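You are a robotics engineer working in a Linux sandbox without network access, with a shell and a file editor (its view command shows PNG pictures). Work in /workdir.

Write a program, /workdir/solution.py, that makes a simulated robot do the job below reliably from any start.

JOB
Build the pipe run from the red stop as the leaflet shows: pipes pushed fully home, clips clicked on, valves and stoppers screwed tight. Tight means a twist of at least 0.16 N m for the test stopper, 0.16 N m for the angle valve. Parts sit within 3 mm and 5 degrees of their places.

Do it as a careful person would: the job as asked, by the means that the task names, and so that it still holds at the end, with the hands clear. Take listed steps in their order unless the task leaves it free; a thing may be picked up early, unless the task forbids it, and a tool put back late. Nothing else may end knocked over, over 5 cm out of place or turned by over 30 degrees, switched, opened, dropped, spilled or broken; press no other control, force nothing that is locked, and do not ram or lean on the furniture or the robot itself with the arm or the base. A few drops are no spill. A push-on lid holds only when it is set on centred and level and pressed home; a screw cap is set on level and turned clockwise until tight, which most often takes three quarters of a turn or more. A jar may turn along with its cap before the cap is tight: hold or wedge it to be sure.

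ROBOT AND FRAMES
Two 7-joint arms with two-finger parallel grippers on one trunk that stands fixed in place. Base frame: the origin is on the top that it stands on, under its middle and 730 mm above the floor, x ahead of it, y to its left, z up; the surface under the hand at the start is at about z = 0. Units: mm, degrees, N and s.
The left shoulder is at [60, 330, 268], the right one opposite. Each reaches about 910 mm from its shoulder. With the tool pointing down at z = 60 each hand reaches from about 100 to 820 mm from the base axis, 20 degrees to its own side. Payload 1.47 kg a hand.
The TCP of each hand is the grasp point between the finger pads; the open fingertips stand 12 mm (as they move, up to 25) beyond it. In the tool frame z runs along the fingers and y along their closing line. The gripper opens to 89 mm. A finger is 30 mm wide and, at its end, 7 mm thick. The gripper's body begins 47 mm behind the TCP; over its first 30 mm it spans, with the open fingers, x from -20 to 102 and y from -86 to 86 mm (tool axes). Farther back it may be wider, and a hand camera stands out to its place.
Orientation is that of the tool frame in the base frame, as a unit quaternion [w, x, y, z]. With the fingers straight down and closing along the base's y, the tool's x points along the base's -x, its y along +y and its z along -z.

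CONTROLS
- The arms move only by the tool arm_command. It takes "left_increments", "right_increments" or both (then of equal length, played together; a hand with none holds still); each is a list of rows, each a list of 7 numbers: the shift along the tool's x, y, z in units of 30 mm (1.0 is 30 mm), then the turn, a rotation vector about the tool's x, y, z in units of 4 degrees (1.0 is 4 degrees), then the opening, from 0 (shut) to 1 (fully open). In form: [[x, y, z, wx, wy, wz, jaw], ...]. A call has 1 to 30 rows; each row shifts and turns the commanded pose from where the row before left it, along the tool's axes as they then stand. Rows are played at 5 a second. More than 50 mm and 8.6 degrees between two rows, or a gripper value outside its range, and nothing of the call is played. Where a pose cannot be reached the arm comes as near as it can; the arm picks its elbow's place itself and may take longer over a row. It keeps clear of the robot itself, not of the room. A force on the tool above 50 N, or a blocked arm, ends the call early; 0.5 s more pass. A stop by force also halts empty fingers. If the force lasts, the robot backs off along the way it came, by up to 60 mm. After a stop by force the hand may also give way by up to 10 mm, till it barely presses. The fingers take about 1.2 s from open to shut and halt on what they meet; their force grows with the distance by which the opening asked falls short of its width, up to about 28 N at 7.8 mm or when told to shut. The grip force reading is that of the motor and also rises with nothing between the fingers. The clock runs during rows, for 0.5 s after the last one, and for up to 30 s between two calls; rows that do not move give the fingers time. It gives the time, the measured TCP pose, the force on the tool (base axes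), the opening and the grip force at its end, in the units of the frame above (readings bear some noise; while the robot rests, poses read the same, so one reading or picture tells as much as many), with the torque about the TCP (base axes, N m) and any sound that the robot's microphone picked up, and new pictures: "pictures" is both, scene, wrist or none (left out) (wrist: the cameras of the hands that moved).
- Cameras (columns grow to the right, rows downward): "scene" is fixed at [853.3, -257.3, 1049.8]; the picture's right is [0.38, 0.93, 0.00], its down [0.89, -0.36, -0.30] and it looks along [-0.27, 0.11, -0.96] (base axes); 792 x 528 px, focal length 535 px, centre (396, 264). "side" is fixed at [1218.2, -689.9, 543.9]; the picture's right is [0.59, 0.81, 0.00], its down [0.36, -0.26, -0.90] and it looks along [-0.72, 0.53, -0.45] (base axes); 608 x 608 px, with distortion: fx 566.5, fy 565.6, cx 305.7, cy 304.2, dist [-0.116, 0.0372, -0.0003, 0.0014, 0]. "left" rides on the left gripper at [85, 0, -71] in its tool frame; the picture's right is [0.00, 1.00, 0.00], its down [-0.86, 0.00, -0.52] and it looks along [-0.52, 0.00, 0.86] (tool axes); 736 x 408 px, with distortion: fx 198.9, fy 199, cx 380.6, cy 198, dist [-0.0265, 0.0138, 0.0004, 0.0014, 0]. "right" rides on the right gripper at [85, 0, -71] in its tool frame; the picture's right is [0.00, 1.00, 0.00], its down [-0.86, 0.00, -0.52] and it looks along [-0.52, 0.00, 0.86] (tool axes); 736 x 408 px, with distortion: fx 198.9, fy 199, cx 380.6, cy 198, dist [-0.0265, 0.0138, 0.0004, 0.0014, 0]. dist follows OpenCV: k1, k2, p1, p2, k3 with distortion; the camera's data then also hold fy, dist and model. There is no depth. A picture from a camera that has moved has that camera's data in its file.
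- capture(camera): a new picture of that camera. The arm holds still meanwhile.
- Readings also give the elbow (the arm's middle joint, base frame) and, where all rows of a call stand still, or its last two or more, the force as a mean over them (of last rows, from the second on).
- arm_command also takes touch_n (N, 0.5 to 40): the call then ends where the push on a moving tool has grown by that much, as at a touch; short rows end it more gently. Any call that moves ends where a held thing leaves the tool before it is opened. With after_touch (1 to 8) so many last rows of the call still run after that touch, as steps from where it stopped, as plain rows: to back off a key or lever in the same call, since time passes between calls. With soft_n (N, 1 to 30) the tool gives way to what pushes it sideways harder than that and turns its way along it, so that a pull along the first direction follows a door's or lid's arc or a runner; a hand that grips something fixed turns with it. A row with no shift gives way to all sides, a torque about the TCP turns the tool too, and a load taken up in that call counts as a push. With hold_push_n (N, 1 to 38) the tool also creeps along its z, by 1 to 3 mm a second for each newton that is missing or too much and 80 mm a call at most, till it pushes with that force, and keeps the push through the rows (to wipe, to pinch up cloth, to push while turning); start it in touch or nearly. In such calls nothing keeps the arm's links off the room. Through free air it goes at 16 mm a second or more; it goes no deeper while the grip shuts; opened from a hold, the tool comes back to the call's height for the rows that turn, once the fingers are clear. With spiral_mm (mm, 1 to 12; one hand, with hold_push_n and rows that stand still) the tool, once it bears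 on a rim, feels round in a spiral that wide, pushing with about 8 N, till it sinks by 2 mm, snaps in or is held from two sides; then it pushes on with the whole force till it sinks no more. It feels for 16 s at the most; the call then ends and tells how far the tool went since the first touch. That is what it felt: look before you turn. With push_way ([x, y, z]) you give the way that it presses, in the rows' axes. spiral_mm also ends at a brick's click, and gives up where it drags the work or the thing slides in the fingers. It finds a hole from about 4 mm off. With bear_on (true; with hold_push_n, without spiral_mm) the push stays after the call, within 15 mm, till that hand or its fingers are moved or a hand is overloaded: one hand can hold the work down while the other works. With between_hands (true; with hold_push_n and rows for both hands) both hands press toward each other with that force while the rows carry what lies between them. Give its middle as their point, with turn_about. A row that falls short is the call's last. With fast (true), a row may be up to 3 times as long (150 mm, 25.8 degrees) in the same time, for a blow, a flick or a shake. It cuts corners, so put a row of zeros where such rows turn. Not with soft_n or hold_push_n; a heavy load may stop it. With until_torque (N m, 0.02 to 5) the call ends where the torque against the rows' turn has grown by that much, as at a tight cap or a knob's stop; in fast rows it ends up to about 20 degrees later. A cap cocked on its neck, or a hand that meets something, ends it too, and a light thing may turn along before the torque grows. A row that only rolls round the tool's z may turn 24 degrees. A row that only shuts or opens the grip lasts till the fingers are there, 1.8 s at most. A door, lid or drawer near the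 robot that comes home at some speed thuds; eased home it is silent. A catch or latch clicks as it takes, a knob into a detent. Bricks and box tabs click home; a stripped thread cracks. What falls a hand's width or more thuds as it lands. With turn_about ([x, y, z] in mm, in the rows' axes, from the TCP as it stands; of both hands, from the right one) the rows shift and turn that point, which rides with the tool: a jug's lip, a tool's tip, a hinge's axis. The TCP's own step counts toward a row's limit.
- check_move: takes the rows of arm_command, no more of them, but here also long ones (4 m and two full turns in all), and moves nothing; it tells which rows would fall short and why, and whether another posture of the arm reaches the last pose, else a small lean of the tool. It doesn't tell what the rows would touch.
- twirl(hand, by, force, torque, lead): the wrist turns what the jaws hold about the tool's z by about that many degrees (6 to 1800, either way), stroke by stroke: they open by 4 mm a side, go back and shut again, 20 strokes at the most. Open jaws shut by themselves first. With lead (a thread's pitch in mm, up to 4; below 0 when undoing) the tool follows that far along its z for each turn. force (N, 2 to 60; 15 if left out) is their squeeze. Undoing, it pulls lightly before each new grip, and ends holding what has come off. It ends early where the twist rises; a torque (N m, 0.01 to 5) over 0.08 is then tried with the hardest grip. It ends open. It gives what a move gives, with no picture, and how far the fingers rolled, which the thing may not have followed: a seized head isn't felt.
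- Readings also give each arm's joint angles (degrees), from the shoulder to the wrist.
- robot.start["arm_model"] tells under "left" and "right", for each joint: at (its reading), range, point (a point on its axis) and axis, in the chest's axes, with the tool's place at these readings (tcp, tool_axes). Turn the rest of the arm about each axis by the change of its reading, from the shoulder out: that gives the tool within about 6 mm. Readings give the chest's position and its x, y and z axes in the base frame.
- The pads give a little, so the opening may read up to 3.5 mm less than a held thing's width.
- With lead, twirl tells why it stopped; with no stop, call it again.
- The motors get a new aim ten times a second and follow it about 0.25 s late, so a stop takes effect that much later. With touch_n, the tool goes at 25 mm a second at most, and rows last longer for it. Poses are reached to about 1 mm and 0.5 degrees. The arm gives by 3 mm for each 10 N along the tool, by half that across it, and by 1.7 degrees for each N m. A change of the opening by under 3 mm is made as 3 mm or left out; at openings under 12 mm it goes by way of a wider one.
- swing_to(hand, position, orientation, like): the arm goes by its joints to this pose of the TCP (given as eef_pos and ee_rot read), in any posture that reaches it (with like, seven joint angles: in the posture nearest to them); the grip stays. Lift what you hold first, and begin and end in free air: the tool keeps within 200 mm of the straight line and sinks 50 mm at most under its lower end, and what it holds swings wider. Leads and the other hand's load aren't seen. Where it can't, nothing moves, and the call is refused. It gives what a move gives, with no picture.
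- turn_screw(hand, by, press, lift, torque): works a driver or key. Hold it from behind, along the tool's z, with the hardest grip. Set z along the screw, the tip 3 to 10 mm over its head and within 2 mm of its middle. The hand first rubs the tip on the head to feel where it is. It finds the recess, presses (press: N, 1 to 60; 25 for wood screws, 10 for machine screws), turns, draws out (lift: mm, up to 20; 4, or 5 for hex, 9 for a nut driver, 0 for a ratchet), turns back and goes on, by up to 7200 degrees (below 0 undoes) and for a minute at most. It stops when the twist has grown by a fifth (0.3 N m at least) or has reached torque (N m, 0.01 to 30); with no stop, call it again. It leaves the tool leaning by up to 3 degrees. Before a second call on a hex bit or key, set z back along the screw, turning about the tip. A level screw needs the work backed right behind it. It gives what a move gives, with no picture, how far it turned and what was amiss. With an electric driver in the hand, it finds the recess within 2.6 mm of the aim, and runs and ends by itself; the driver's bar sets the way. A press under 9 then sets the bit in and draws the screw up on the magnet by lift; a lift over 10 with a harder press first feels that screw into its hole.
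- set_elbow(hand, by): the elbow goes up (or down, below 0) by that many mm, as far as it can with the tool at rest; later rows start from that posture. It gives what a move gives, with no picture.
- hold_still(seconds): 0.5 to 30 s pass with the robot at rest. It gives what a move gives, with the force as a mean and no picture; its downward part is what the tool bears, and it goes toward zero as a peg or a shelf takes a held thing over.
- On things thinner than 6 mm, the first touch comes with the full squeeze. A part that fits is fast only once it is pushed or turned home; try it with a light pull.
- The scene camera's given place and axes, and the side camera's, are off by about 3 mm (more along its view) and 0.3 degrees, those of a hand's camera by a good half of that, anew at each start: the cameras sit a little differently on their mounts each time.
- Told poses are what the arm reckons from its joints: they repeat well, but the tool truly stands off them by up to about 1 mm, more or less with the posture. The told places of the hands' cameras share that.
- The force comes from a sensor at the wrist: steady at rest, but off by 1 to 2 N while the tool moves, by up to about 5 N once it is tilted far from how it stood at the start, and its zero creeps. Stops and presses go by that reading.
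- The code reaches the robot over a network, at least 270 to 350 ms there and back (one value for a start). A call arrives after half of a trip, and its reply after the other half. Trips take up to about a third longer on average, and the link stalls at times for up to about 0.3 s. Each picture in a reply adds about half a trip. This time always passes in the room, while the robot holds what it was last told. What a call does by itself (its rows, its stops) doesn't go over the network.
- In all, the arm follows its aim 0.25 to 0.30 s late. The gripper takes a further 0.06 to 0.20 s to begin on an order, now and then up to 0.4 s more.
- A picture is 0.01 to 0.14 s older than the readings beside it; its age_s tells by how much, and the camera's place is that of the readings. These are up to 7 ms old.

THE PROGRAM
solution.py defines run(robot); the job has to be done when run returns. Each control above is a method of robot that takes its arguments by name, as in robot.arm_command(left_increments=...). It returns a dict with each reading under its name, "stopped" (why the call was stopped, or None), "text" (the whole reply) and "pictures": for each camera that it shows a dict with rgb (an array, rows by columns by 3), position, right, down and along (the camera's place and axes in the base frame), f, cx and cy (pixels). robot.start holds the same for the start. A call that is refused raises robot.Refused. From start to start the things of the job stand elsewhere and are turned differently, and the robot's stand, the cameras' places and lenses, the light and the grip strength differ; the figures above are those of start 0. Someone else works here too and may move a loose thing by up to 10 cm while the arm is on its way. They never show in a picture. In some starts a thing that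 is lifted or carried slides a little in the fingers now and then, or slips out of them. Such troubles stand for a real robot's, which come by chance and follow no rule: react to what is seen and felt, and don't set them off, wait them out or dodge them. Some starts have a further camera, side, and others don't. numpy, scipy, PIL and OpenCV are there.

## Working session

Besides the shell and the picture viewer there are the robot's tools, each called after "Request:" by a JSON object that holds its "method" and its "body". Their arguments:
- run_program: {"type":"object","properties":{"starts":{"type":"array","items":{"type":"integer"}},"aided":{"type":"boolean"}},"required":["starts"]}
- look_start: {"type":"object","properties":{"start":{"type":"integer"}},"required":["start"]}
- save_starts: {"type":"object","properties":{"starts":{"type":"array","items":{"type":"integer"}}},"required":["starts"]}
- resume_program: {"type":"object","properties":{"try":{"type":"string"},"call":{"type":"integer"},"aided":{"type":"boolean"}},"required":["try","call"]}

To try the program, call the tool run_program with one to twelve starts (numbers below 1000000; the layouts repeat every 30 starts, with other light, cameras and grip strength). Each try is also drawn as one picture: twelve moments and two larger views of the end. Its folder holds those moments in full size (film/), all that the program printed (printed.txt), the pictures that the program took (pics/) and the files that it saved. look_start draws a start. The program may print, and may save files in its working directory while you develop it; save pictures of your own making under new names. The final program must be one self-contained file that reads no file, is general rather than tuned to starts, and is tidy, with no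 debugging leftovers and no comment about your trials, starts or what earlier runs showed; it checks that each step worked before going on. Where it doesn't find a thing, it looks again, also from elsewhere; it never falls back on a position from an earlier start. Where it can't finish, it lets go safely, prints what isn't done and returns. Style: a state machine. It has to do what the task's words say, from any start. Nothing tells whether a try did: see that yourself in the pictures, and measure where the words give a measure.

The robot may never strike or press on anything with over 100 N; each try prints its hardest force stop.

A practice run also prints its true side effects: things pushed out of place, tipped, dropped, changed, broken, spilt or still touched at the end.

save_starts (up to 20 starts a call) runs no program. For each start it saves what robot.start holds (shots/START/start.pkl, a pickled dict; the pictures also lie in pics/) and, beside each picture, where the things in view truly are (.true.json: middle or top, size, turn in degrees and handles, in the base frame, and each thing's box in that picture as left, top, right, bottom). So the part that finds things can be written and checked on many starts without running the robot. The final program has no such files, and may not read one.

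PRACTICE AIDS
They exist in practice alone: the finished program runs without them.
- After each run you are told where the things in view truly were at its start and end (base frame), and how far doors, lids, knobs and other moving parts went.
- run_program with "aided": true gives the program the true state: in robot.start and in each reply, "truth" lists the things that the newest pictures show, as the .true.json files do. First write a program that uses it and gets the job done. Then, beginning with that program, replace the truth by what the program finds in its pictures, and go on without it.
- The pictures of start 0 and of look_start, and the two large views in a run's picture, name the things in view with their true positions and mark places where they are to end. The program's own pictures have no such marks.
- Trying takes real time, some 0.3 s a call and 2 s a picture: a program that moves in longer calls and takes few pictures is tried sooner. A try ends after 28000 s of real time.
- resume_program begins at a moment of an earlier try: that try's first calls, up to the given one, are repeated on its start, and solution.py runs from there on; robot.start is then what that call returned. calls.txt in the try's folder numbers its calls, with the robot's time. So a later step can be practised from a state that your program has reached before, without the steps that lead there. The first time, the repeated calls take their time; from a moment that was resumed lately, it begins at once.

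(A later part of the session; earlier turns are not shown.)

```bash
cd /workdir; cat src/g_world.py; cat /tmp/ed.py
```

```text
# -------------------------------------------------------------------- world

class Terrain:
    """The height of what stands on the table, seen from above, as it is and widened by some margins."""

    CORNER, SIZE, MARGINS = np.array([100, -950]), (800, 1900), (2, 4, 8)

    def __init__(self, prisms):
        heights = np.zeros(self.SIZE, np.float32)
        for prism in prisms:
            low, high = self.cells(corners(prism).min(0) - 1), self.cells(corners(prism).max(0) + 2)
            window = heights[low[0]:high[0], low[1]:high[1]]
            cells = np.argwhere(window > -1) + low + self.CORNER
            tops = Shape(prism).exit(np.c_[cells, np.zeros(len(cells))], Z[None]) if len(cells) else window
            np.maximum(window, tops.reshape(window.shape), out=window)
        self.heights = {0: heights, **{margin: grown(heights, margin) for margin in self.MARGINS}}

    def cells(self, points):
        return tuple(np.clip(np.int32(points[..., k] - self.CORNER[k] + 0.5), 0, self.SIZE[k] - 1) for k in (0, 1))

    def above(self, points, margin=0):
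        """How far the lowest of the points stays above the terrain."""
        return np.min(points[..., 2] - self.heights[margin][self.cells(points)], axis=-1)

    def room(self, points):
        """How many of the margins the points keep."""
        return sum(self.above(points, margin) > 1 for margin in self.MARGINS)


def spread(count):
    """Directions spread evenly over the sphere."""
    height, angle = 1 - (2 * np.arange(count) + 1) / count, 2.4 * np.arange(count)
    return np.c_[np.sqrt(1 - height ** 2) * np.cos(angle), np.sqrt(1 - height ** 2) * np.sin(angle), height]


@dataclass(eq=False)
class Part:
    """A part, known at first by its material and place alone, and by its kind and pose after a close look."""
    material: str
    place: np.ndarray
    doubt: int = 0          # 1 for a faint spot, 2 where a close look found nothing
    kind: Kind = None
    pose: np.ndarray = None
    fresh: bool = False     # whether the pose was seen since the last upset
    fitted: bool = False

    def put(self, pose):
        self.pose, self.place = pose, apply(pose, self.kind.shape.middle)

    def distance(self, place):
        return np.linalg.norm((self.place - place)[:2])

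    def covers(self, place):
        """Whether a spot at this place may be this very part."""
        points = apply(self.pose, self.kind.shape.points) if self.kind is PIPE else self.place[None]
        return np.linalg.norm((points - place)[:, :2], axis=1).min() < (15 if self.kind is PIPE else 25)

    def prisms(self):
        if self.kind:
            return self.kind.shape.at(self.pose)
        return [rod(32, 0, 58 if self.material == "brass" else 44, shift(*self.place[:2]), 12)]


class World:
    """What is known of the bench, the rail and the parts."""

    def __init__(self):
        self.bench = self.rail = self.leaflet = None
        self.parts = []

    def loose(self):
        return [part for part in self.parts if not part.fitted and not part.doubt]

    def footing(self, part):
        """How far a part's middle is behind the board's front edge."""
        return apply(inv(self.bench), part.place)[1] + 180

    def terrain(self, without=None):
        prisms = BENCH.at(self.bench) + RAIL.at(self.rail) + RAIL_BED.at(self.rail)
        prisms += [prism for at in CRADLE_PLACES for prism in CRADLE_BULK.at(self.bench @ at)]
        prisms += [] if self.leaflet is None else LEAFLET.at(self.bench @ self.leaflet)
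        return Terrain(prisms + [prism for part in self.parts if part is not without and not part.doubt
                                 for prism in part.prisms()])

    def spots(self, picture, seen):
        """Where each material shows in a picture that shows the bench at the pose seen."""
        known = [*BENCH.prisms[1:], *RAIL.at(RAIL_ON_BENCH), *([] if self.leaflet is None else LEAFLET.at(self.leaflet))]
        known += [prism for part in self.parts if part.fitted for prism in part.kind.shape.at(inv(self.bench) @ part.pose)]
        return {material: [apply(self.bench, place) for place in places]
                for material, places in find_spots(picture, seen, known).items()}

    def add_spots(self, spots, wanted):
        """Takes in the spots that are new; of each material, as many as are wanted count as likely."""
        for material, places in spots.items():
            same = [part for part in self.parts if part.material == material and not part.fitted]
            places = [place for place in places if all(part.distance(place) > 10 for part in same if part.doubt == 2)]
            self.parts += [Part(material, place, int(rank >= wanted.count(material))) for rank, place in enumerate(places[:8])
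                           if not any(part.covers(place) for part in same if part.doubt < 2)]

    def align(self, pictures, place, spans=(0,)):
        """Corrects the bench, the rail and the parts on them from pictures of a place, trying starts as far off as the spans."""
        bench, rail, about = self.bench, self.rail, placed(self.bench, place)
        starts = [bench @ shift(x, y) for x, y in product(spans, spans)]
        self.bench = locate(BENCH, starts, pictures, (2, 2, 0.4 * len(spans), 0.03, 0.03, 0.15), about)
        self.rail = self.bench @ inv(bench) @ rail
        if np.all(np.abs(apply(inv(self.rail), place)[:2]) < (240, 60)):
            starts = [self.rail @ shift(x) for x in (0, -1.5, 1.5, -3, 3)]
            self.rail = locate(RAIL, starts, pictures, (1, 1, 0.2, 0.02, 0.02, 0.1), about)
        for part in self.parts:
            if part.kind:
                part.put((self.rail @ inv(rail) if part.fitted else self.bench @ inv(bench)) @ part.pose)

    def coppery(self, pose, pictures):
        """Whether one of the pictures shows copper along a pipe at this pose; in others it may shine white."""
        axis = apply(inv(self.bench) @ pose, grid(both(42), (0, 0), 6))
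        return max(np.median(shades(picture, self.bench, axis)[1]) for picture in pictures) > 0.3

    def recognise(self, part, pictures, thorough=True):
        """Finds the kind and pose of a part in close pictures. Tells whether they show it."""
        ground, finds = Terrain(BOARD.at(self.bench)), []

        def weigh(kind, pose):
            pose = refine(kind.shape, pose, pictures)
            share, evidence = support(kind.shape, pose, pictures)
            sunk = max(0, -ground.above(apply(pose, kind.shape.points)) - 2.5)
            if kind is PIPE and not self.coppery(pose, pictures):       # any two long edges look like a pipe
                share = evidence = 0
            finds.append((evidence - 25 * sunk, share / kind.plain, kind, pose))

        if part.kind:
            weigh(part.kind, part.pose)
        for tumbled in (False, True)[:1 + thorough]:
            for kind in (kind for kind in KINDS if kind.material == part.material):
                rests = [tipped(down, -Z) for down in (spread(70) if tumbled else kind.downs)]
                rotations = every(turns(Z, range(0, 360, 20 if tumbled else 15)), rests)
                for pose in search(kind.shape, rotations, part.place, pictures, *((24, 4) if tumbled else (6, 2))):
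                    weigh(kind, refine(kind.shape, pose, pictures, reaches=(7, 5, 4)) if tumbled else pose)
            evidence, plain, kind, pose = max(finds, key=lambda find: find[0])
            if plain > 0.87:
                break
        note('  recognise', part.material, kind.name, 'plain %.2f ev %.0f' % (plain, evidence), 'tumbled' * tumbled, versus(kind, pose))  #DEV
        if plain < (0.65 if thorough else 0.8) or evidence < 40:
            return False
        part.kind, part.doubt, part.fresh = kind, 0, True
        part.put(kind.squared(pose))
        twice = [other for other in self.parts if other.distance(part.place) < 15
                 or other.material == part.material and not other.kind and part.covers(other.place)]
        self.parts = [other for other in self.parts if other is part or other.fitted or other not in twice]
        for picture in pictures:
            picture.cover(part.prisms())
        return True
def sub(f,a,b,n=1):
    s=open(f).read(); assert s.count(a)>=1,(f,a); assert n!=1 or s.count(a)==1,(f,a,s.count(a)); open(f,'w').write(s.replace(a,b))
def between(f,a,b,new):
    s=open(f).read(); i=s.index(a); j=s.index(b,i) if b else len(s); open(f,'w').write(s[:i]+new+s[j:])
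A,B,C,D,E_,F,G,H,I,J=['/workdir/src/%s.py'%n for n in 'a_base b_shapes c_models d_vision e_survey f_kinds g_world h_planner i_hand j_job'.split()]
```

```bash
cd /workdir; cat src/a_base.py
```

```text
from dataclasses import dataclass, replace
from enum import Enum
from functools import cache
from itertools import product

import cv2
import numpy as np
from scipy.spatial.transform import Rotation

# ----------------------------------------------------------------- geometry
# Poses are 4 x 4 matrices in the base frame; units are mm, degrees and N.

X, Y, Z = np.eye(3)


def unit(v):
    return v / (np.linalg.norm(v, axis=-1, keepdims=True) + 1e-12)


def dot(a, b):
    return np.sum(a * b, axis=-1)


def bearing(v):
    return np.degrees(np.arctan2(v[..., 1], v[..., 0]))


def angle_between(a, b):
    return np.degrees(np.arccos(np.clip(dot(unit(a), unit(b)), -1, 1)))


def angle_about(axis, a, b):
    """The turn about an axis that takes direction a to direction b, both square to it."""
    return np.degrees(np.arctan2(dot(np.cross(a, b), axis), dot(a, b)))


def between(a, b, radians):
    """Direction a, turned toward direction b, which is square to it."""
    return np.cos(radians)[..., None] * a + np.sin(radians)[..., None] * b


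def slope(v):
    return np.arctan2(v[0], v[2])


def shift(x=0.0, y=0.0, z=0.0):
    pose = np.eye(4)
    pose[:3, 3] = x, y, z
    return pose


def spin(axis, degrees=1.0):
    """The turn about an axis through the origin; the axis's length scales the angle."""
    pose = np.eye(4)
    pose[:3, :3] = Rotation.from_rotvec(np.radians(degrees) * np.asarray(axis, float)).as_matrix()
    return pose


def turn_of(pose):
    return np.degrees(Rotation.from_matrix(pose[:3, :3]).as_rotvec())


def tipped(a, b):
    """The smallest turn that takes direction a to direction b."""
    return spin(unit(np.cross(a, b) + 1e-9 * Y), angle_between(a, b))


def placed(pose, position):
    pose = pose.copy()
    pose[:3, 3] = position
    return pose


def moved(pose, offset):
    return placed(pose, pose[:3, 3] + offset)


def apply(pose, points):
    return points @ np.swapaxes(pose[..., :3, :3], -1, -2) + (pose[:3, 3] if pose.ndim == 2 else pose[..., None, :3, 3])


inv = np.linalg.inv
DOWN = np.diag([1.0, -1, -1, 1])    # fingers down, hand camera toward +x


def turns(axis, angles):
    poses = np.tile(np.eye(4), (len(angles), 1, 1))
    poses[:, :3, :3] = Rotation.from_rotvec(np.outer(np.radians(angles), axis)).as_matrix()
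    return poses


def every(firsts, seconds):
    """Each of the first poses followed by each of the second."""
    return (np.asarray(firsts)[:, None] @ np.asarray(seconds)).reshape(-1, 4, 4)


def grid(xs, ys, step, z=0.0):
    """Level points at most a step apart, x growing with the columns and y with the rows."""
    x, y = np.meshgrid(*(np.linspace(low, high, int(np.ceil((high - low) / step)) + 1) for low, high in (xs, ys)))
    return np.dstack([x, y, np.full(x.shape, z)])


def line(start, end, step):
    """Poses from start (left out) to end, at most step mm and 8 degrees apart."""
    way, turn = end[:3, 3] - start[:3, 3], turn_of(inv(start) @ end)
    count = int(max(np.linalg.norm(way) / step, np.linalg.norm(turn) / 8)) + 1
    return [moved(start @ spin(turn, k / count), way * k / count) for k in range(1, count + 1)]


# --------------------------------------------------------------------- arms

FULL_GAP = 88.9
LEAFLET_HALF, BERTH = 212, 22       # half the leaflet's width, and the room that the arm should leave it


class Setback(Exception):
    """Something did not go as planned; the step is looked at afresh."""


def fingertip(gap):
    """How far the fingertips stand beyond the TCP at an opening."""
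    return np.sqrt(55 ** 2 - (gap / 2 - 9) ** 2) - 29.6


class Arm:
    """One arm: its reach, its commanded pose and its moves. The left arm is the right one's mirror image."""

    TO_ELBOW, TO_WRIST, TO_TOOL = np.array([(52.5, 0, 293), (-77.5, 0, 342.5), (-76, 0, 247)])
    # Balls (x, y, z, radius) that hold the shoulder's housing and the upper arm, and the elbow and the forearm.
    UPPER_BALLS = np.array([(0, 75, 0, 64), (0, 72, 40, 64), (0, 68, 75, 64), (0, 62, 110, 64), (0, 30, 160, 58), (0, 0, 220, 58)])
    FORE_BALLS = np.array([(0, 15, 0, 70), (-40, 10, 70, 58), (-77, 0, 140, 55), (-77, 0, 210, 55), (-77, 0, 280, 60)])

    def __init__(self, robot, name, readings):
        self.robot, self.name, self.readings = robot, name, readings
        self.shoulder = np.add(robot.start["chest position"], robot.start["arm_model"][name]["point"][0])
        self.side = np.sign(self.shoulder[1])
        self.mirror = np.diag([1, -self.side, 1, 1])
        self.hurdle = None      # the pose of a level edge that the arm has to reach over, x along it
        self.aim = self.pose()
        self.opening = min(self.gap(), FULL_GAP)
        self.unloaded = self.read("contact_force")
        self.snaps = 0

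    def read(self, what):
        return np.array(self.readings[f"{self.name}_{what}"], float)

    def pose(self):
        pose = shift(*self.read("eef_pos"))
        pose[:3, :3] = Rotation.from_quat(np.roll(self.read("ee_rot"), -1)).as_matrix()
        return pose

    def gap(self):
        return float(self.read("finger_gap"))

    def load(self):
        """The force on the tool, counted from when it last rested in free air."""
        return self.read("contact_force") - self.unloaded

    def posture(self, poses):
        """The joint angles for these tool poses, with the elbow up and the shoulder's housing turned back."""
        camera, _, along, place = np.moveaxis((self.mirror @ shift(*-self.shoulder) @ poses)[..., :3, :], -1, 0)
        upper, fore = np.linalg.norm([self.TO_ELBOW, self.TO_WRIST], axis=1)
        forearm = unit(place * (1, 1, 0))
        for _ in range(8):
            out = unit(forearm - dot(forearm, along)[..., None] * along)
            wrist = place - self.TO_TOOL[2] * along + self.TO_TOOL[0] * out
            span, heading = np.linalg.norm(wrist, axis=-1), np.radians(bearing(wrist))
            lift = np.arccos(np.clip((upper ** 2 + span ** 2 - fore ** 2) / (2 * upper * span), -1, 1)) + slope(self.TO_ELBOW)
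            first = heading + np.clip(0.3 - heading, 0.3 * lift, 0.6 * lift ** 2)
            ahead = between(X, Y, first)
            forward, up = dot(wrist, ahead), wrist[..., 2]
            second = np.arctan2(forward, up) - np.arccos(np.clip(span * np.cos(lift) / np.hypot(forward, up), -1, 1))
            arm = between(Z, ahead, second)
            bent = unit(wrist - dot(wrist, arm)[..., None] * arm)
            fourth = np.arctan2(dot(wrist, bent) - self.TO_ELBOW[0], dot(wrist, arm) - self.TO_ELBOW[2]) - slope(self.TO_WRIST)
            forearm = between(arm, bent, fourth)
        return np.stack([np.degrees(first), np.degrees(second), angle_about(arm, np.cross(Z, ahead), np.cross(arm, bent)),
                         np.degrees(fourth), angle_about(forearm, np.cross(arm, bent), np.cross(forearm, along)),
                         angle_between(forearm, along), angle_about(along, out, camera)], axis=-1)

    def reach(self, postures):
        """The tool's poses at these joint angles, and how far the arm then stays from the hurdle."""
        frame, frames = np.eye(4), []
        offsets = 0 * X, 0 * X, 0 * X, self.TO_ELBOW, self.TO_WRIST, 0 * X, self.TO_TOOL
        for angles, axis, offset in zip(np.moveaxis(postures, -1, 0), (Z, Y, Z, Y, Z, Y, Z), offsets):
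            frame = frame @ shift(*offset) @ turns(axis, angles)
            frames.append(shift(*self.shoulder) @ self.mirror @ frame)
        tools, room = frames[6] @ spin(Z, 180) @ self.mirror, np.full(len(postures), np.inf)
        for frame, balls in ((frames[1], self.UPPER_BALLS), (frames[3], self.FORE_BALLS)) * (self.hurdle is not None):
            x, y, z = np.moveaxis(apply(inv(self.hurdle) @ frame, balls[:, :3]), -1, 0)
            distances = np.linalg.norm([np.maximum(np.abs(x) - LEAFLET_HALF, 0), y, np.maximum(z, 0)], axis=0)
            room = np.minimum(room, (distances - balls[:, 3]).min(1))
        return tools, room

    def ease(self, poses):
        """How far the poses keep from the limits of the joints and from the hurdle; below 0 is out of reach."""
        postures = self.posture(poses)
        _, _, _, elbow, twist, bend, roll = postures.T
        return np.min([(elbow - 52) * 1.3, 165 - elbow, (155 - np.abs(twist)) / 2, bend - 22, 140 - bend,
                       (150 - np.abs(roll)) / 2, self.reach(postures)[1]], axis=0)

    def call(self, control, **arguments):
        reply = getattr(self.robot, control)(**arguments)
        self.readings.update(reply)
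        self.snaps += any(said.startswith("heard") and "snap" in said for said in reply["text"].splitlines())
        trace(self, control, arguments, reply)  #DEV
        return reply

    def play(self, poses, rest=0, **options):
        """Runs through the poses, then rests for some rows. Returns why it was stopped, or None."""
        rows = []
        for pose in list(poses) + [poses[-1] if len(poses) else self.aim] * rest:
            step = inv(self.aim) @ pose
            rows.append(np.r_[step[:3, 3] / 30, turn_of(step) / 4, self.opening / FULL_GAP].round(6).tolist())
            self.aim = pose
        for first in range(0, len(rows), 30):
            reply = self.call("arm_command", **{f"{self.name}_increments": rows[first:first + 30]}, **options)
            if reply["stopped"]:
                self.aim = self.pose()
                return reply["stopped"]
        return None

    def follow(self, poses, rest=0):
        stopped = self.play(poses, rest)
        if stopped:
            raise Setback(stopped)

    def jump(self, pose, posture):
        """Goes quickly to a pose in a posture. Tells whether the arm found a way."""
        try:
            reply = self.call("swing_to", hand=self.name, position=pose[:3, 3].tolist(), like=posture.tolist(),
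                              orientation=np.roll(Rotation.from_matrix(pose[:3, :3]).as_quat(), 1).tolist())
        except self.robot.Refused as refusal:  #DEV
            note('  ! refused', self.name, refusal, self.read("joint angles").round(), posture.round(), pose[:3, 3].round())  #DEV
            return False  #DEV
        except self.robot.Refused:
            return False
        self.aim = self.pose() if reply["stopped"] else pose
        if reply["stopped"]:
            raise Setback(reply["stopped"])
        return True

    def glide(self, pose, posture):
        """Goes the same way as a jump, but at a slow and even pace, so that nothing is flung if it slips."""
        start = self.read("joint angles")
        marks = [*self.reach(np.linspace(start, posture, int(np.abs(posture - start).max() / 15) + 2))[0][1:-1], pose]
        self.follow([step for leg in zip([self.aim, *marks], marks) for step in line(*leg, 20)])
        note('  glide off %.0f' % np.abs(self.read("joint angles") - posture).max(), (self.pose() - pose)[:3, 3].round()) if np.abs(self.read("joint angles") - posture).max() > 15 else 0  #DEV
        if np.abs(self.read("joint angles") - posture).max() > 8:
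            self.jump(pose, posture)

    def swing(self, pose, gently):
        """Goes to a pose by the joints, in legs, so that the elbow keeps its place."""
        start, end = self.read("joint angles"), self.posture(pose)
        postures = np.linspace(start, end, int(np.abs(end - start)[:6].max() / (25 if gently else 40)) + 2)[1:]
        for tool, posture in zip([*self.reach(postures)[0][:-1], pose], postures):
            if gently or not self.jump(tool, posture):
                self.glide(tool, posture)

    def move(self, pose, step=30, rest=0):
        self.follow(line(self.aim, pose, step), rest)

    def nudge(self, offset, step=30, rest=0):
        self.move(moved(self.aim, offset), step, rest)

    def grip(self, opening):
        self.opening = min(opening, FULL_GAP)
        self.follow([], rest=1)

    def tare(self):
        self.unloaded = self.read("contact_force")

    def settle(self, position):
        """Goes to a position close by and corrects what the joints' friction leaves."""
        for _ in range(4):
            error = position - self.pose()[:3, 3]
            if np.abs(error[:2]).max() < 0.4:
                break
            self.nudge(0.9 * error, step=5, rest=1)

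    def feel(self, offset, force, step):
        """Moves by the offset or until a touch. Tells whether there was one."""
        stopped = self.play(line(self.aim, moved(self.aim, offset), step), touch_n=force)
        if stopped and "force on the tool changed" not in stopped:
            raise Setback(stopped)
        return bool(stopped)

    def lower(self, pose, beyond=0.0, force=3.5):
        """Feels its way straight down to the pose or a little beyond. Returns how far above it the tool stops."""
        for _ in range(12):
            error = pose[:3, 3] - self.pose()[:3, 3]
            far = -error[2] > 12
            drop = min(-error[2] - 7, 35) if far else beyond - error[2]
            if drop < 0.6 or self.load()[2] > force or self.feel(np.r_[0.8 * error[:2], -drop], force, 3.5 if far else 1.3):
                break
        return self.pose()[2, 3] - pose[2, 3]

    def push(self, goal, way, force):
        """Goes along a way in small steps, giving way sideways, till the goal, the force or a snap is reached."""
        snaps = self.snaps
        for _ in range(70):
            pose, load = self.pose(), self.load()
            error = (goal - pose)[:3, 3]
            if error @ way < 0.3 or -load @ way > force or self.snaps > snaps:
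                break
            give = 0.25 * (load - Z) + 0.4 * error
            step = give + way * (min(1.5, force / 2, error @ way + 0.5) - give @ way)
            self.follow([moved(self.aim @ spin(turn_of(inv(pose) @ goal), 0.5), step)], rest=1)

    def press(self, force):
        self.push(moved(self.pose(), -15 * Z), -Z, force)

    def hemmed_in(self, way):
        """Whether the held part meets a wall close by, both along a way and against it."""
        home, walls = self.pose(), 0
        for side in both(way):
            self.push(moved(home, 4 * side), side, 2.2)
            walls += -self.load() @ side > 2.2
            note('  probe', (self.pose() - home)[:3, 3].round(1), self.load().round(1))  #DEV
            self.settle(home[:3, 3])
        return walls == 2

    def relax(self, resting=1.0):
        """Gives way to the load on the tool, all but a light downward push."""
        for _ in range(8):
            load = self.load()
            load[2] = max(load[2] - resting, min(load[2], 0))
            if np.linalg.norm(load) < 1.3:
                break
            self.nudge(0.25 * load, step=3, rest=1)
```

```bash
cd /workdir; cat src/i_hand.py src/h_planner.py src/c_models.py src/f_kinds.py; cat src/t_push.py; ls runs | tail -30
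```

```text
# -------------------------------------------------------------------- hands

FINGER_EDGES = Shape(*[box(xs, (side * 45.12, side * 45.13), zs)
                       for side in both(1) for xs, zs in (((-15.58, -15.57), (-22, 8)), ((-12, 11), (11.04, 11.05)))])
TALLEST_LOOSE = BOARD_TOP + RING_TOP


def clearance(terrain, tools, points):
    """How far points that ride on the tool stay above the terrain, and above anything that may have been put there."""
    points = apply(tools, points).reshape(-1, 3)
    return min(terrain.above(points, 8), points[:, 2].min() - TALLEST_LOOSE)


class Hand(Arm):
    """An arm with its camera. How the open fingers show in it tells where the camera truly sits."""

    CAMERA, ALONG = np.array([84.88, 0.06, -70.59]), unit(np.array([-0.5173, 0, 0.8558]))

    def __init__(self, robot, name, readings):
        super().__init__(robot, name, readings)
        self.parked = False
        self.cameras = []
        self.calibrate(robot.start["pictures"][name])

    def picture(self, data, tool, camera):
        right, down, along = np.array([Y, np.cross(self.ALONG, Y), self.ALONG]) @ tool[:3, :3].T
        return Picture(dict(data, position=apply(tool, camera), right=right, down=down, along=along))

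    def calibrate(self, data):
        picture = self.picture(data, np.eye(4), self.CAMERA)
        fingers = refine(FINGER_EDGES, np.eye(4), [picture], (3, 3, 3, 0, 0, 0), np.eye(4), (5, 4, 3, 2, 1.4, 1, 1))
        self.cameras.append(self.CAMERA - fingers[:3, 3])

    def look(self):
        data = self.robot.capture(camera=self.name)["pictures"][self.name]
        if self.gap() > FULL_GAP - 0.5:
            self.calibrate(data)
        picture = self.picture(data, self.pose(), np.median(self.cameras, axis=0))
        picture.cover(Shape(*finger_prisms(self.gap())).at(self.pose()))
        keep(self, data, picture)  #DEV
        return picture

    def outline(self, opening=None):
        """Points on the hand as it is, or as it opens further."""
        width = round(self.gap())
        return hand_points(width, max(0, (opening or 0) - width) / 2)

    def travel(self, terrain, pose, load=np.zeros((0, 3))):
        """Goes to a pose, rising on the way as far as it takes to keep the hand and its load clear of the terrain."""
        self.aim, self.parked = self.pose(), False
        points, height = np.vstack([self.outline(), load]), min(self.aim[2, 3], pose[2, 3])
        for _ in range(25):
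            over = np.array([moved(end, Z * max(0, height - end[2, 3])) for end in (self.aim, pose)])
            tools, room = self.reach(np.linspace(*self.posture(over), 60))
            missing = max(10 - clearance(terrain, tools, points), min(BERTH / 2, *room[[0, -1]]) - room.min())
            if missing < 1:
                break
            height += max(missing, 5)
        if height > self.aim[2, 3] + 1:
            self.move(over[0], 25)
        self.swing(over[1], gently=len(load) > 0)
        self.move(pose, 25, rest=1)
        error = inv(self.pose()) @ pose
        if np.linalg.norm(error[:3, 3]) > 5 or np.linalg.norm(turn_of(error)) > 2.5:
            raise Setback("the hand fell short of a pose")
        self.tare()

    def withdraw(self, terrain):
        """Rises straight up and opens wide."""
        rise = 12 - clearance(terrain, self.pose(), self.outline(FULL_GAP))
        self.nudge(Z * (max(rise, 0) + max(self.load()[2], 0) / 3), step=15)
        self.grip(FULL_GAP)

    def park(self, terrain):
        """Goes out of the other hand's way and the scene camera's view."""
        if not self.parked:
            self.travel(terrain, placed(spin(Z, 40 * self.side) @ DOWN, (330, 540 * self.side, 330)))
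            self.parked = True


# ----------------------------------------------------------------- planning

def strain(terrain, arm, tools, widths):
    """How awkward it is to hold the tool so, infinite where it can't be done, and the leeway for the fingers."""
    costs, leeways = np.full(len(tools), np.inf), np.full(len(tools), 3.0)
    lean, ease = angle_between(tools[:, :3, 2], -Z), np.zeros(len(tools))
    upright = (lean < 73) & (np.abs(tools[:, 2, 1]) < 0.18)
    ease[upright] = arm.ease(tools[upright])
    for width, (leeway, extra) in product(np.unique(widths), ((6, 0), (3, 2))):
        left = np.flatnonzero((widths == width) & (ease > 0) & np.isinf(costs))
        for some in np.array_split(left, len(left) // 300 + 1):
            room = terrain.room(apply(tools[some], hand_points(width, leeway)))
            costs[some], leeways[some] = extra + np.array([np.inf, 2, 0.7, 0])[np.int32(room)], leeway
    close = np.isfinite(costs) & (ease < BERTH)
    if close.any():
        costs[close] += 0.9 * np.maximum(BERTH - arm.reach(arm.posture(tools[close]))[1], 0)
    return costs + 3 * np.exp(-np.maximum(ease, 0) / 8) + (lean / 55) ** 2 + 5 * np.abs(tools[:, 2, 1]), leeways


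@dataclass
class Hop:
    """One carry: an arm takes the part with a grasp and sets it down, at its goal or to take it afresh."""
    cost: float
    arm: Arm
    grasp: np.void
    target: np.ndarray
    final: bool


class Planner:
    """Finds the carries that bring a part from how it lies to its goal."""

    HOP_COST = 5

    def __init__(self, arms, terrain, bench, kind, goal, entry, luck):
        self.arms, self.terrain, self.kind, self.goal, self.entry, self.luck = arms, terrain, kind, goal, entry, luck
        yaws, self.outline, self.bench = turns(Z, range(0, 360, 20)), kind.shape.points[::5], bench
        self.spots = every([bench @ shift(*spot) for spot in grid(both(350), (-130, 140), 45, BOARD_TOP).reshape(-1, 3)], yaws)
        self.stages = [self.free_places(tipped(down, -Z)) for down in kind.downs]
        if kind.screws:
            holes = every(bench @ BLOCKS @ shift(z=BLOCK_TOP - THREAD), yaws)
            self.stages[0] = holes[terrain.above(apply(holes, self.outline[self.outline[:, 2] > THREAD]), 4) > -1]

    def free_places(self, pose):
        """The poses on open board that are tilted like this one."""
        poses = self.spots @ self.kind.resting(pose)
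        return poses[self.terrain.above(apply(poses, self.outline), 8) > -1]

    def best(self, arm, grasps, costs, targets, offsets=((0, 0, 0),)):
        """For each target, the cheapest of the grasps with which the arm can put the part there."""
        if not len(grasps):
            return []
        tools, widths = every(targets, grasps["pose"]), np.tile(grasps["width"], len(targets))
        worst = np.max([strain(self.terrain, arm, shift(*offset) @ tools, widths)[0] for offset in offsets], axis=0)
        totals = worst.reshape(len(targets), -1) + costs + self.luck(len(costs)) + self.luck((len(targets), 1))
        return [(total.min(), grasps[total.argmin()], target) for total, target in zip(totals, targets)
                if np.isfinite(total.min())]

    def holds(self, pose):
        """For each arm, the grasps by which it can take the part as it lies, with their costs."""
        grasps = self.kind.grasps
        for arm in self.arms:
            costs = strain(self.terrain, arm, pose @ grasps["pose"], grasps["width"])[0] + grasps["flaw"]
            yield arm, grasps[np.isfinite(costs)], costs[np.isfinite(costs)]

    def handicap(self, arm, tools):
        """What it costs to drive the part home with the tool at these poses in the goal's frame."""
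        if self.kind.screws:
            axial = (angle_between(tools[:, :3, 2], -Z) < 3) & (np.hypot(*tools[:, :2, 3].T) < 2)
            return np.where(axial, np.abs(tools[:, 0, 1]), np.inf)
        if self.kind is PIPE:       # the other hand needs room to hold the fitting down, and a shallow grasp slips
            overhang = -apply(tools, hand_points(15, 0))[..., 0].min(1)
            shallow = np.maximum((tools @ shift(z=fingertip(15)))[:, 2, 3] + 5.5, 0)
            return np.where((overhang < 63) & (arm.side * self.entry[1] > 0), overhang / 20 + 2 * shallow, np.inf)
        return 4 * np.abs(tools[:, 1, 1]) * (self.kind is not CLIP)     # a push across the pads would pivot a fitting

    def finishes(self, arm, grasps, costs):
        hops = []
        for twin in turns(Z, self.kind.twins) if len(grasps) else ():
            totals = costs + self.handicap(arm, twin @ grasps["pose"])
            few = np.argsort(totals)[:min(300, np.isfinite(totals).sum())]
            hops += [Hop(cost, arm, grasp, target, True) for cost, grasp, target
                     in self.best(arm, grasps[few], totals[few], [self.goal @ twin], (0 * X, self.entry))]
        return hops

    def stopovers(self, arm, grasps, costs, pose, stages):
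        if not len(stages):
            return []
        tools = stages[0] @ grasps["pose"]
        usable = np.flatnonzero((tools[:, 2, 2] < -0.3) & (np.abs(tools[:, 2, 1]) < 0.18))
        usable = usable[apply(tools[usable], hand_points(30, 3)[::3])[..., 2].min(1) > BOARD_TOP]
        few = usable[np.argsort(costs[usable] + 3 * tools[usable, 2, 2])[:max(10, 4000 // len(stages))]]
        return [Hop(cost + self.detour(pose, target), arm, grasp, target, False)
                for cost, grasp, target in self.best(arm, grasps[few], costs[few], stages)]

    def detour(self, pose, stage):
        """What it costs to go by way of a place: the distances, and more if it is near the board's front edge."""
        there, onward = (np.linalg.norm((stage - end)[:2, 3]) for end in (pose, self.goal))
        return (there + 1.5 * onward) / 250 + 2.5 * ((inv(self.bench) @ stage)[1, 3] < -115)

    def route(self, holds, pose, stops):
        """The first carry of the cheapest way with so many stops, bearing the cost of all; None if there is none."""
        if stops == 0:
            hops = [hop for hold in holds for hop in self.finishes(*hold)]
        else:
            tries = [hop for hold, stages in product(holds, self.stages[:1] if stops == 1 else self.stages[1:])
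                     for hop in self.stopovers(*hold, pose, stages)]
            tries.sort(key=lambda hop: hop.cost)
            hops = []
            for hop in tries[:4] + tries[4::len(tries) // 16 + 1]:
                onward = self.route(list(self.holds(hop.target)), hop.target, stops - 1)
                if onward:
                    hops.append(replace(hop, cost=hop.cost + self.HOP_COST + onward.cost))
                if len(hops) == 4:
                    break
        return min(hops, key=lambda hop: hop.cost, default=None)

    def aside(self, pose, away):
        """The easiest carry to any free place that is well away from a point; the part may stay tilted as it is."""
        far = [poses[np.linalg.norm((poses[:, :3, 3] - away)[:, :2], axis=1) > 110]
               for poses in (*self.stages, self.free_places(pose))]
        hops = [hop for hold, stages in product(self.holds(pose), far) for hop in self.stopovers(*hold, pose, stages)]
        return min(hops, key=lambda hop: hop.cost, default=None)

    def plan(self, pose):
        """The next carry for a part that lies at a pose."""
        holds, hops = list(self.holds(pose)), []
        for stops in range(3):
            hops += filter(None, [self.route(holds, pose, stops)])
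            if hops and min(hop.cost for hop in hops) < 9 * (stops + 1) + 3:
                break
        return min(hops, key=lambda hop: hop.cost, default=None)


# -------------------------------------------------------- the things of the job
# The bench's and the rail's frames lie on the table, x along the run, away from the red stop.
# A part's frame lies at its foot, z up as it is to be fitted; a pipe's lies in its middle.

BOARD_TOP, RAIL_FLOOR, PIPE_HEIGHT, BLOCK_TOP = 12, 16, 36, 25
RING_TOP, THREAD = 46, 10        # the height of a fitting, and the length that screws into it
CLIP_TOP = 37
RAIL_ON_BENCH = shift(0, 70)
BLOCKS = [shift(x, -100) for x in (-300, -220, 220, 300)]
STATIONS = -190.3, -70.7, 48.9, 168.5    # where the fittings stand along the rail
SEATS = -130, -10, 110           # where the pipes' middles and the clips sit

BOARD = Shape(box(both(400), both(180), (0, BOARD_TOP)))
BLOCK = Shape(box(both(17), both(17), (BOARD_TOP, BLOCK_TOP)), bore(8.8, BLOCK_TOP))
CHOCKS = Shape(*[box((e * 188, e * 218), (70 + f * 28, 70 + f * 39.5), (BOARD_TOP, 18.5)) for e in both(1) for f in both(1)],
               *[box((e * 223.5, e * 235), (55, 85), (BOARD_TOP, 18.5)) for e in both(1)])
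CRADLE_PLACES = [shift(x + e, -25) for x in (-135, 0, 135) for e in both(34.4)]
CRADLE = Shape(*[box(both(4), (f * 8, f * 12.4), (BOARD_TOP, 27.5)) for f in both(1)])
BENCH = Shape(*BOARD.prisms, *CHOCKS.prisms,
              *[prism for shape, places in ((CRADLE, CRADLE_PLACES), (BLOCK, BLOCKS)) for at in places for prism in shape.at(at)])
RAIL = Shape(box((-222, -208.1), both(26.8), (BOARD_TOP, 34)),
             *[box((-221, 222.4), (f * 23.9, f * 25.8), (24, 24.4)) for f in both(1)],
             *[box((x + e * 9.2, x + e * 11.4), both(22), (RAIL_FLOOR, 22)) for x in SEATS for e in both(1)],
             *[box((x - 3.9, x + 3.9), both(7.2), (RAIL_FLOOR, 28.7)) for x in SEATS], creases=False)
RAIL_BED = Shape(box(both(222), both(26.8), (BOARD_TOP, RAIL_FLOOR)))
CRADLE_BULK = Shape(box(both(4), both(12.4), (BOARD_TOP, 27.5)))
LEAFLET = Shape((np.array([(-6.0, 0), (200, 0), (200, 275), (125, 275)]), -216, 216, spin(Y, 90) @ spin(Z, 90)))
LEAFLET_TOP = shift(0, 140, 265)


def fitting_shape(*ends):
    sockets = [shift(z=20) @ spin(Y, 90 * end) for end in ends]
    return Shape(rod(13.35, 32.5, 46), bore(10, 46), box(both(17.8), both(21.7), (0, 3.6)),
                 box(both(11.25), both(11.25), (2, 32.5)), *[bore(1.9, 3.6, shift(y=y)) for y in both(17)],
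                 *[rod(11.25, 0, 29.9, socket) for socket in sockets])


TEE_SHAPE, ELBOW_SHAPE = fitting_shape(-1, 1), fitting_shape(1)
PIPE_SHAPE = Shape(rod(7.5, -47.5, 47.5, spin(Y, 90)))
CLIP_SHAPE = Shape(box(both(7.6), both(21.5), (28, 35.9)), *[box(both(7.6), (f * 8.5, f * 21.5), (0, 29)) for f in both(1)])
VALVE_SHAPE = Shape(rod(14.85, 46, 59), rod(11.8, 58, 61.9), bore(6, 61.9), rod(11.3, 17, 47), rod(14.5, 10.1, 18.2, sides=6),
                    rod(7.6, 0, 11), rod(4.8, 0, 22.1, shift(z=32) @ spin(Y, 90)))
STOPPER_SHAPE = Shape(rod(13.8, 14, 42.1), rod(11.4, 41, 43.9), rod(14.3, 10, 14.8), rod(7.5, 0, 11))


# ------------------------------------------------------------------- grasps

@cache
def hand_points(width, leeway):
    """Points on the hand, in the tool frame, as it shuts on a width from a leeway on each side."""
    tip, inner, outer = fingertip(width), width / 2, width / 2 + leeway
    slices = [(tip, both(15), (inner, outer + 7), 5), (tip - 6, both(15), (inner, outer + 10), 7),
              *[(tip - back, both(15), (inner, outer + 13), 10) for back in (12, 17, 22)],
              (tip - 29, both(17), (inner, outer + 14), 17), (tip - 36, both(18), (inner, outer + 15), 12),
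              (tip - 50, both(19), (inner, outer + 29), 13), (tip - 66, both(20), (inner, outer + 43), 14),
              (-45, both(22), (6, 44), 15), (-47, (64, 104), (7, 21), 14), (-81, (-60, 106), (8, 23), 17),
              (-85, both(38), (30, 56), 20), (-122, (-60, 60), (10, 48), 20), (-175, both(50), (12, 58), 25),
              (-235, both(62), (15, 62), 31), (-300, both(62), (15, 62), 31)]
    half = np.vstack([grid(xs, ys, step, z).reshape(-1, 3) for z, xs, ys, step in slices])
    return np.vstack([half, half * (1, -1, 1)])


def finger_prisms(gap):
    tip, inner = fingertip(gap), gap / 2
    return [box(both(half), (side * inner, side * (inner + thick)), (tip - back, tip - front))
            for side in both(1) for half, thick, front, back in ((15, 8, 0, 36), (18, 30, 36, 66))]


# A grasp: the tool's pose in the part's frame, the width it shuts on, and how much less surely it holds than the best.
GRASP = np.dtype([("pose", float, (4, 4)), ("width", float), ("flaw", float)])


def grasps_on(width, frames, heights, patch, bulk=None, leans=(0, 15, 30, 45, 60, 70, 90, 120, 150, 180), flaw=0.0,
              depths=(13, 9, 5.5, 2, -1.5)):
    """The grasps across a width along each frame's y whose pads lie well on the patch (x, z) and keep off the bulk."""
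    tip, hand = fingertip(width), hand_points(width, 6)
    patch, hand = grid(*patch, 1).reshape(-1, 3)[:, [0, 2, 1]], hand[hand[:, 2] > -50]
    grasps, flips = [], turns(Z, (0, 180))
    for height, lean, aside, depth in product(heights, leans, (0, -7, 7), depths):
        pose = shift(z=height) @ spin(Y, lean) @ DOWN @ shift(aside, 0, depth - tip)
        touched = apply(inv(pose), patch)
        touched = touched[(np.abs(touched[:, 0]) < 13) & (touched[:, 2] < tip - 2)]
        spread = np.linalg.norm(touched.std(0)) if len(touched) > 3 else 0
        if spread > 2:
            own_flaw = flaw + 6 / spread + abs(aside) / 14 + np.linalg.norm(touched.mean(0) - Z * (tip - 9)) / 12
            grasps += [(turned @ flip, width, own_flaw) for turned in frames @ pose
                       if bulk is None or bulk.outside(apply(turned, hand)).min() > 1.2 for flip in flips]
    return np.array(grasps, GRASP)


def end_grasps(length, frames, flaw):
    """The grasps from foot to top."""
    return grasps_on(length, frames @ shift(z=length / 2) @ spin(Y, 90) @ spin(Z, 90), [0], (both(6), both(6)), None, [0], flaw)


@dataclass(eq=False)
class Kind:
    name: str
    material: str
    shape: Shape
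    plain: float        # the share of its edges that shows in a good fit
    downs: tuple        # the directions in its frame that may point down when it rests; the first is how it is fitted
    twins: tuple        # the turns about its z after which it fits as before
    grasps: np.ndarray
    screws: bool = False
    axle: np.ndarray = None     # the axis about which it is round

    def squared(self, pose):
        """A measured pose without what means nothing: the roll of a round part, and the last degrees of a tilt."""
        if self.axle is not None:
            rolls = pose @ turns(self.axle, range(0, 360, 2))
            pose = rolls[np.argmin(rolls[:, 2, :3] @ self.downs[-1])]
        for down in self.downs:
            if np.abs(down).max() == 1 and angle_between(pose[:3, :3] @ down, -Z) < 3:
                middle = shift(*apply(pose, self.shape.middle))
                return middle @ tipped(pose[:3, :3] @ down, -Z) @ inv(middle) @ pose
        return pose

    def resting(self, pose):
        """The pose that is turned like this one and touches a level top at the origin."""
        turned = placed(pose, 0)
        return placed(turned, -np.r_[apply(turned, self.shape.middle)[:2], apply(turned, self.shape.points)[:, 2].min()])


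def lying(rolls, pitch):
    return [apply(spin(Z, roll) @ spin(Y, pitch), X) for roll in rolls]


NOZZLE = Shape(rod(6.5, 0, 24, shift(z=32) @ spin(Y, 90)))
ROUND, LENGTHWISE, CROSSWISE = turns(Z, range(0, 360, 15)), turns(Z, (0, 180)), turns(Z, (90, 270))
RING, KNOB = ((0, 0), (33, 46)), ((0, 0), (46, 59))
ELBOW = Kind("elbow", "brass", ELBOW_SHAPE, 0.5, (-Z, *lying((90, 270), -12), *lying([180], -7), X, Z), (0,),
             np.r_[grasps_on(26.7, ROUND, [40], RING, Shape(*ELBOW_SHAPE.prisms[2:])), end_grasps(46, ROUND, 3),
                   grasps_on(43.4, LENGTHWISE, [2], (both(17), (0, 3)), flaw=4)])
TEE = Kind("tee", "brass", TEE_SHAPE, 0.5, (-Z, *lying((90, 270), -12), X, Z), (0, 180),
           np.r_[grasps_on(26.7, ROUND, [40], RING, Shape(*TEE_SHAPE.prisms[2:])), end_grasps(46, ROUND, 3),
                 grasps_on(59.8, CROSSWISE, [20], (both(9), (11, 29)), flaw=4)])
PIPE = Kind("pipe", "copper", PIPE_SHAPE, 0.5, (-Z,), (0, 180),
            grasps_on(15, LENGTHWISE, [0], (both(47), (0, 0)), leans=(0, 15, 30, 45), depths=(9, 5.5, 4, 3, 2, 0)), axle=X)
CLIP = Kind("clip", "white", CLIP_SHAPE, 0.7, (-Z, X, -X, Y, Z), (0, 180),
            np.r_[grasps_on(43, LENGTHWISE, (14, 28), (both(7), (0, 36))), end_grasps(36, LENGTHWISE, 2),
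                  grasps_on(15.5, CROSSWISE, [30], (both(21), (28, 36)))])
VALVE = Kind("valve", "chrome", VALVE_SHAPE, 0.33, (-Z, *lying((180, 124, 236, 67, 293), 3)), range(0, 360, 30),
             np.r_[grasps_on(29.7, ROUND, [53], KNOB, NOZZLE, [0]), end_grasps(62, ROUND, 2),
                   grasps_on(29.7, turns(Z, range(0, 360, 8)), (53, 56), KNOB, NOZZLE, (30, 45, 60, 70, 90)),
                   grasps_on(27, ROUND, [14], ((0, 0), (10, 18)), NOZZLE, [90], 3)], screws=True)
STOPPER = Kind("stopper", "blue", STOPPER_SHAPE, 0.5, (-Z, Z, *lying([0], -1)), range(0, 360, 30),
               np.r_[grasps_on(27.8, ROUND, (14, 24, 35), ((0, 0), (12, 42))), end_grasps(44, ROUND, 2)],
               screws=True, axle=Z)
KINDS = ELBOW, TEE, PIPE, CLIP, VALVE, STOPPER


def run(robot):
    print(sorted(robot.start.keys()))
    class A(Arm):
        def __init__(self, robot, name, readings):
            self.robot, self.name, self.readings = robot, name, readings
            self.aim = self.pose(); self.opening = 0; self.unloaded = np.zeros(3); self.snaps = 0
    readings = dict(robot.start)
    l, r = A(robot, 'left', readings), A(robot, 'right', readings)
    l.tare()
    def show(tag):
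        T = robot.capture(camera='left')['truth']
        s = ''
        for t in T:
            if np.linalg.norm(np.array(t['centre'][:2]) - (465, -170)) < 70 or 'rail' in t['name'] or 'board' in t['name']:
                s += ' | %s %s tilt %s' % (t['name'][:10], np.round(t['centre'], 1), t.get('tilt'))
        print(tag, l.pose()[:3, 3], l.load().round(1), 'R', r.pose()[:3, 3], r.load().round(1), s)
    print(l.pose().round(2))
    show('start')
    home = moved(l.pose(), -35 * Y)
    for f in (8, 14, 17, 19, 21, 23, 26, 30):
        l.push(home, -Y, f); show(f)
    l.relax(); show('relaxed')
    l.grip(30); show('open')
040_start125
040_start126
040_start127
040_start128
040_start129
041_start124
042_start104
042_start110
042_start124
042_start127
042_start130
042_start131
042_start132
042_start133
042_start134
042_start135
042_start136
042_start137
043_start132
043_start136
043_start138
043_start139
043_start141
043_start142
043_start143
043_start145
043_start146
043_start147
043_start150
043_start152
```

```bash
cd /workdir; cat /tmp/u6.py; export OMP_NUM_THREADS=1 OPENBLAS_NUM_THREADS=1; for r in runs/043_*; do echo == $r; sed -n '/CLOSE_UP/,$p' $r/log.txt | cut -c1-200; done; cat src/dev.py
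```

```text
import sys; sys.path.insert(0,'/workdir')
from rl import *
for run in sorted(r for r in os.listdir('runs') if r[:3] in ('043',)):
    L=load(run); y0=None; rows=[]
    for e in L:
        T=e['truth']; r=[t['centre'] for t in T if 'rail' in t['name']]; b=[t['centre'] for t in T if 'board' in t['name']]
        if r and y0 is None: y0=r[0][1]
        f=sorted(t['centre'][1]-y0 for t in T if 'brass' in t['name'] and abs(t['centre'][0]-466)<3 and t['centre'][2]==39) if y0 is not None else []
        if len(f)==4:
            row=(tuple(np.int32(np.array(f)-(-184,-70,50,164))), r and int(r[0][1]-y0), b and int(b[0][1]-y0))
            if not rows or row[0]!=rows[-1][1] or (row[1]!=[] and row[1]!=rows[-1][2]): rows.append((int(e['t']),*row))
    print(run,' | '.join('%d: %s r%s b%s'%(t,' '.join(map(str,f)),r if r!=[] else '?',b if b!=[] else '?') for t,f,r,b in rows))
== runs/043_start132
CLOSE_UP closing up the run @2759/4394
  measure elbow [170.3  -0.5  16.2] #189 at [466. 141.  40.] err [0.  0.5 0.6] tilt 0/0
  creep of the run 1.8
  pushed from behind [-13.9  -0.2  -0.6] [-0.1 10.   0.4]
  measure elbow [168.3   0.5  16.1] #192 at [465. 139.  40.] err [0.  0.3 0.9] tilt 0/0
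  creep of the run -0.2
== runs/043_start136
CLOSE_UP closing up the run @2650/4182
  measure elbow [172.8   0.4  16.1] #177 at [467. 144.  40.] err [0.5 0.1 1. ] tilt 0/0
  creep of the run 4.3
  pushed from behind [-16.4  -0.7  -0.9] [ 0.  11.   0.1]
  measure elbow [168.2   0.4  16.1] #180 at [467. 139.  40.] err [0.5 0.1 0.9] tilt 0/0
  creep of the run -0.3
== runs/043_start138
CLOSE_UP closing up the run @2261/3733
  measure elbow [169.2   0.2  16.1] #149 at [466. 241.  40.] err [ 0.1 -0.1  0.6] tilt 0/0
  creep of the run 0.7
== runs/043_start139
CLOSE_UP closing up the run @2408/3955
  measure elbow [162.   -0.   16.1] #161 at [466. 241.  40.] err [0.3 0.3 0.5] tilt 0/0
  creep of the run -6.5
== runs/043_start141
CLOSE_UP closing up the run @2882/4612
  measure elbow [164.7   0.1  16.5] #181 at [466. 242.  40.] err [0.1 0.4 0.8] tilt 0/0
  creep of the run -3.8
== runs/043_start142
CLOSE_UP closing up the run @2842/4398
  measure elbow [170.7  -0.3  16.4] #196 at [466. 195.  39.] err [ 0.1 -0.7  0.3] tilt 0/0
  creep of the run 2.2
  pushed from behind [-17.4  -0.   -0.5] [0.  6.9 0.4]
  measure elbow [162.9   0.5  16.3] #199 at [465. 189.  40.] err [0.1 0.2 0.6] tilt 0/0
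  creep of the run -5.6
== runs/043_start143
CLOSE_UP closing up the run @2502/4049
  measure elbow [171.6   0.2  16.2] #169 at [466. 243.  40.] err [-0.1 -0.   1. ] tilt 0/0
  creep of the run 3.1
  pushed from behind [-15.6  -0.5  -0.6] [-0.7 10.4  0.3]
  measure elbow [167.8   0.2  16.1] #172 at [466. 239.  40.] err [ 0.5 -0.1  0.6] tilt 0/0
  creep of the run -0.7
== runs/043_start145
CLOSE_UP closing up the run @2880/4490
  measure elbow [172.8  -0.   16.1] #194 at [467. 144.  40.] err [ 0.8 -0.3  1.2] tilt 0/0
  creep of the run 4.3
  pushed from behind [-16.7  -0.2  -0.7] [-0.4  9.3  0.6]
  measure elbow [167.9   0.4  16.1] #197 at [466. 139.  40.] err [ 0.3 -0.   0.8] tilt 0/0
  creep of the run -0.6
== runs/043_start146
CLOSE_UP closing up the run @2419/3890
  measure elbow [172.5   0.5  16. ] #164 at [466. 244.  40.] err [-0.4  0.   0.5] tilt 0/0
  creep of the run 4.0
  pushed from behind [-16.1  -0.1  -0.5] [-0.2  9.   0.4]
  measure elbow [168.2   0.5  16. ] #167 at [466. 240.  40.] err [-0.3 -0.3  0.5] tilt 0/0
  creep of the run -0.3
== runs/043_start147
CLOSE_UP closing up the run @2493/3972
  measure elbow [169.5  -0.7  15.6] #157 at [467. 141.  39.] err [0.9 0.3 0.3] tilt 0/0
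  creep of the run 1.0
== runs/043_start150
CLOSE_UP closing up the run @2828/4424
  measure elbow [175.3  -0.1  16.3] #198 at [466.  47.  39.] err [0.3 0.3 0.1] tilt 0/0
  creep of the run 6.8
  pushed from behind [-19.2  -0.2  -0.6] [0.3 9.4 0.1]
  measure elbow [168.3   0.6  16.3] #201 at [466.  40.  39.] err [-0.4  1.1  0.1] tilt 0/0
  creep of the run -0.2
== runs/043_start152
CLOSE_UP closing up the run @2668/4256
  measure elbow [172.4  -0.2  16.1] #181 at [467.  43.  40.] err [ 1.1 -0.7  1.5] tilt 0/0
  creep of the run 3.9
  pushed from behind [-16.6  -0.2  -0.4] [-0.4  9.1  1.7]
  measure elbow [167.9   0.1  16.1] #184 at [467.  39.  40.] err [ 0.9 -0.3  1.5] tilt 0/0
  creep of the run -0.6


import pickle, time, builtins
np.set_printoptions(suppress=True, linewidth=250)
DEV = dict(truth=[], t=0, n=0, pics=[], t0=time.time())
def note(*a):
    with open('log.txt', 'a') as f: builtins.print(*a, *(['@%.0f/%.0f' % (DEV['t'], time.time() - DEV['t0'])] if a[0][0] != ' ' else []), file=f)
def extras(reply):
    return ' | '.join(l for l in reply['text'].split('\n') if not l.startswith(('left_', 'right_', 'chest', 'time_s', 'left joints', 'right joints', 'truth', 'hardest press', 'stops so far')))[:300]
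def trace(arm, control, arguments, reply):
    DEV['t'] = reply['time_s']; x = extras(reply)
    with open('trace.txt', 'a') as f:
        builtins.print('%.1f' % reply['time_s'], arm.name[0], control[:5], len(arguments.get(arm.name + '_increments', [])), {k: v for k, v in arguments.items() if k in ('touch_n', 'hold_push_n')} or '', arm.pose()[:3, 3], 'F', arm.load().round(1), 'M', arm.read('moment'), 'gap', arm.gap(), 'J', arm.read('joint angles').round().astype(int), x[:120], file=f)
    if x and 'changed by as much' not in x and control != 'twirl' and 'spiral_mm' not in arguments: note('  !', arm.name, x, '@%.0f' % DEV['t'])
def keep(hand, data, picture):
    DEV['n'] += 1
    with open('views.pkl', 'ab') as f:
        pickle.dump(dict(n=DEV['n'], t=DEV['t'], hand=hand.name, pose=hand.pose(), gap=hand.gap(), truth=DEV['truth'], cam={**{k: v for k, v in data.items() if k != 'rgb'}, 'position': picture.eye, 'right': picture.axes[0], 'down': picture.axes[1], 'along': picture.axes[2]}), f)
def versus(kind, pose):
    c = apply(pose, kind.shape.middle); T = [t for t in DEV['truth'] if kind.name in t['name'] and 'board' not in t['name'] and 'leaflet' not in t['name'] and (kind is not PIPE or 'copper' in t['name'])]
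    if not T: return '#%d at %s tilt %.0f' % (DEV['n'], c.round(), angle_between(pose[:3, 2], Z))
    t = min(T, key=lambda t: np.linalg.norm(c - t['centre']))
    return '#%d at %s err %s tilt %.0f/%.0f' % (DEV['n'], c.round(), (c - t['centre']).round(1), angle_between(pose[:3, 2], Z), t['tilt'])
class Spy:
    def __init__(self, robot): self.robot = robot
    def __getattr__(self, name): return getattr(self.robot, name)
    def capture(self, camera):
        reply = self.robot.capture(camera=camera); DEV['truth'] = reply.get('truth', []); return reply
def run(robot):
    Job(Spy(robot)).run()
```

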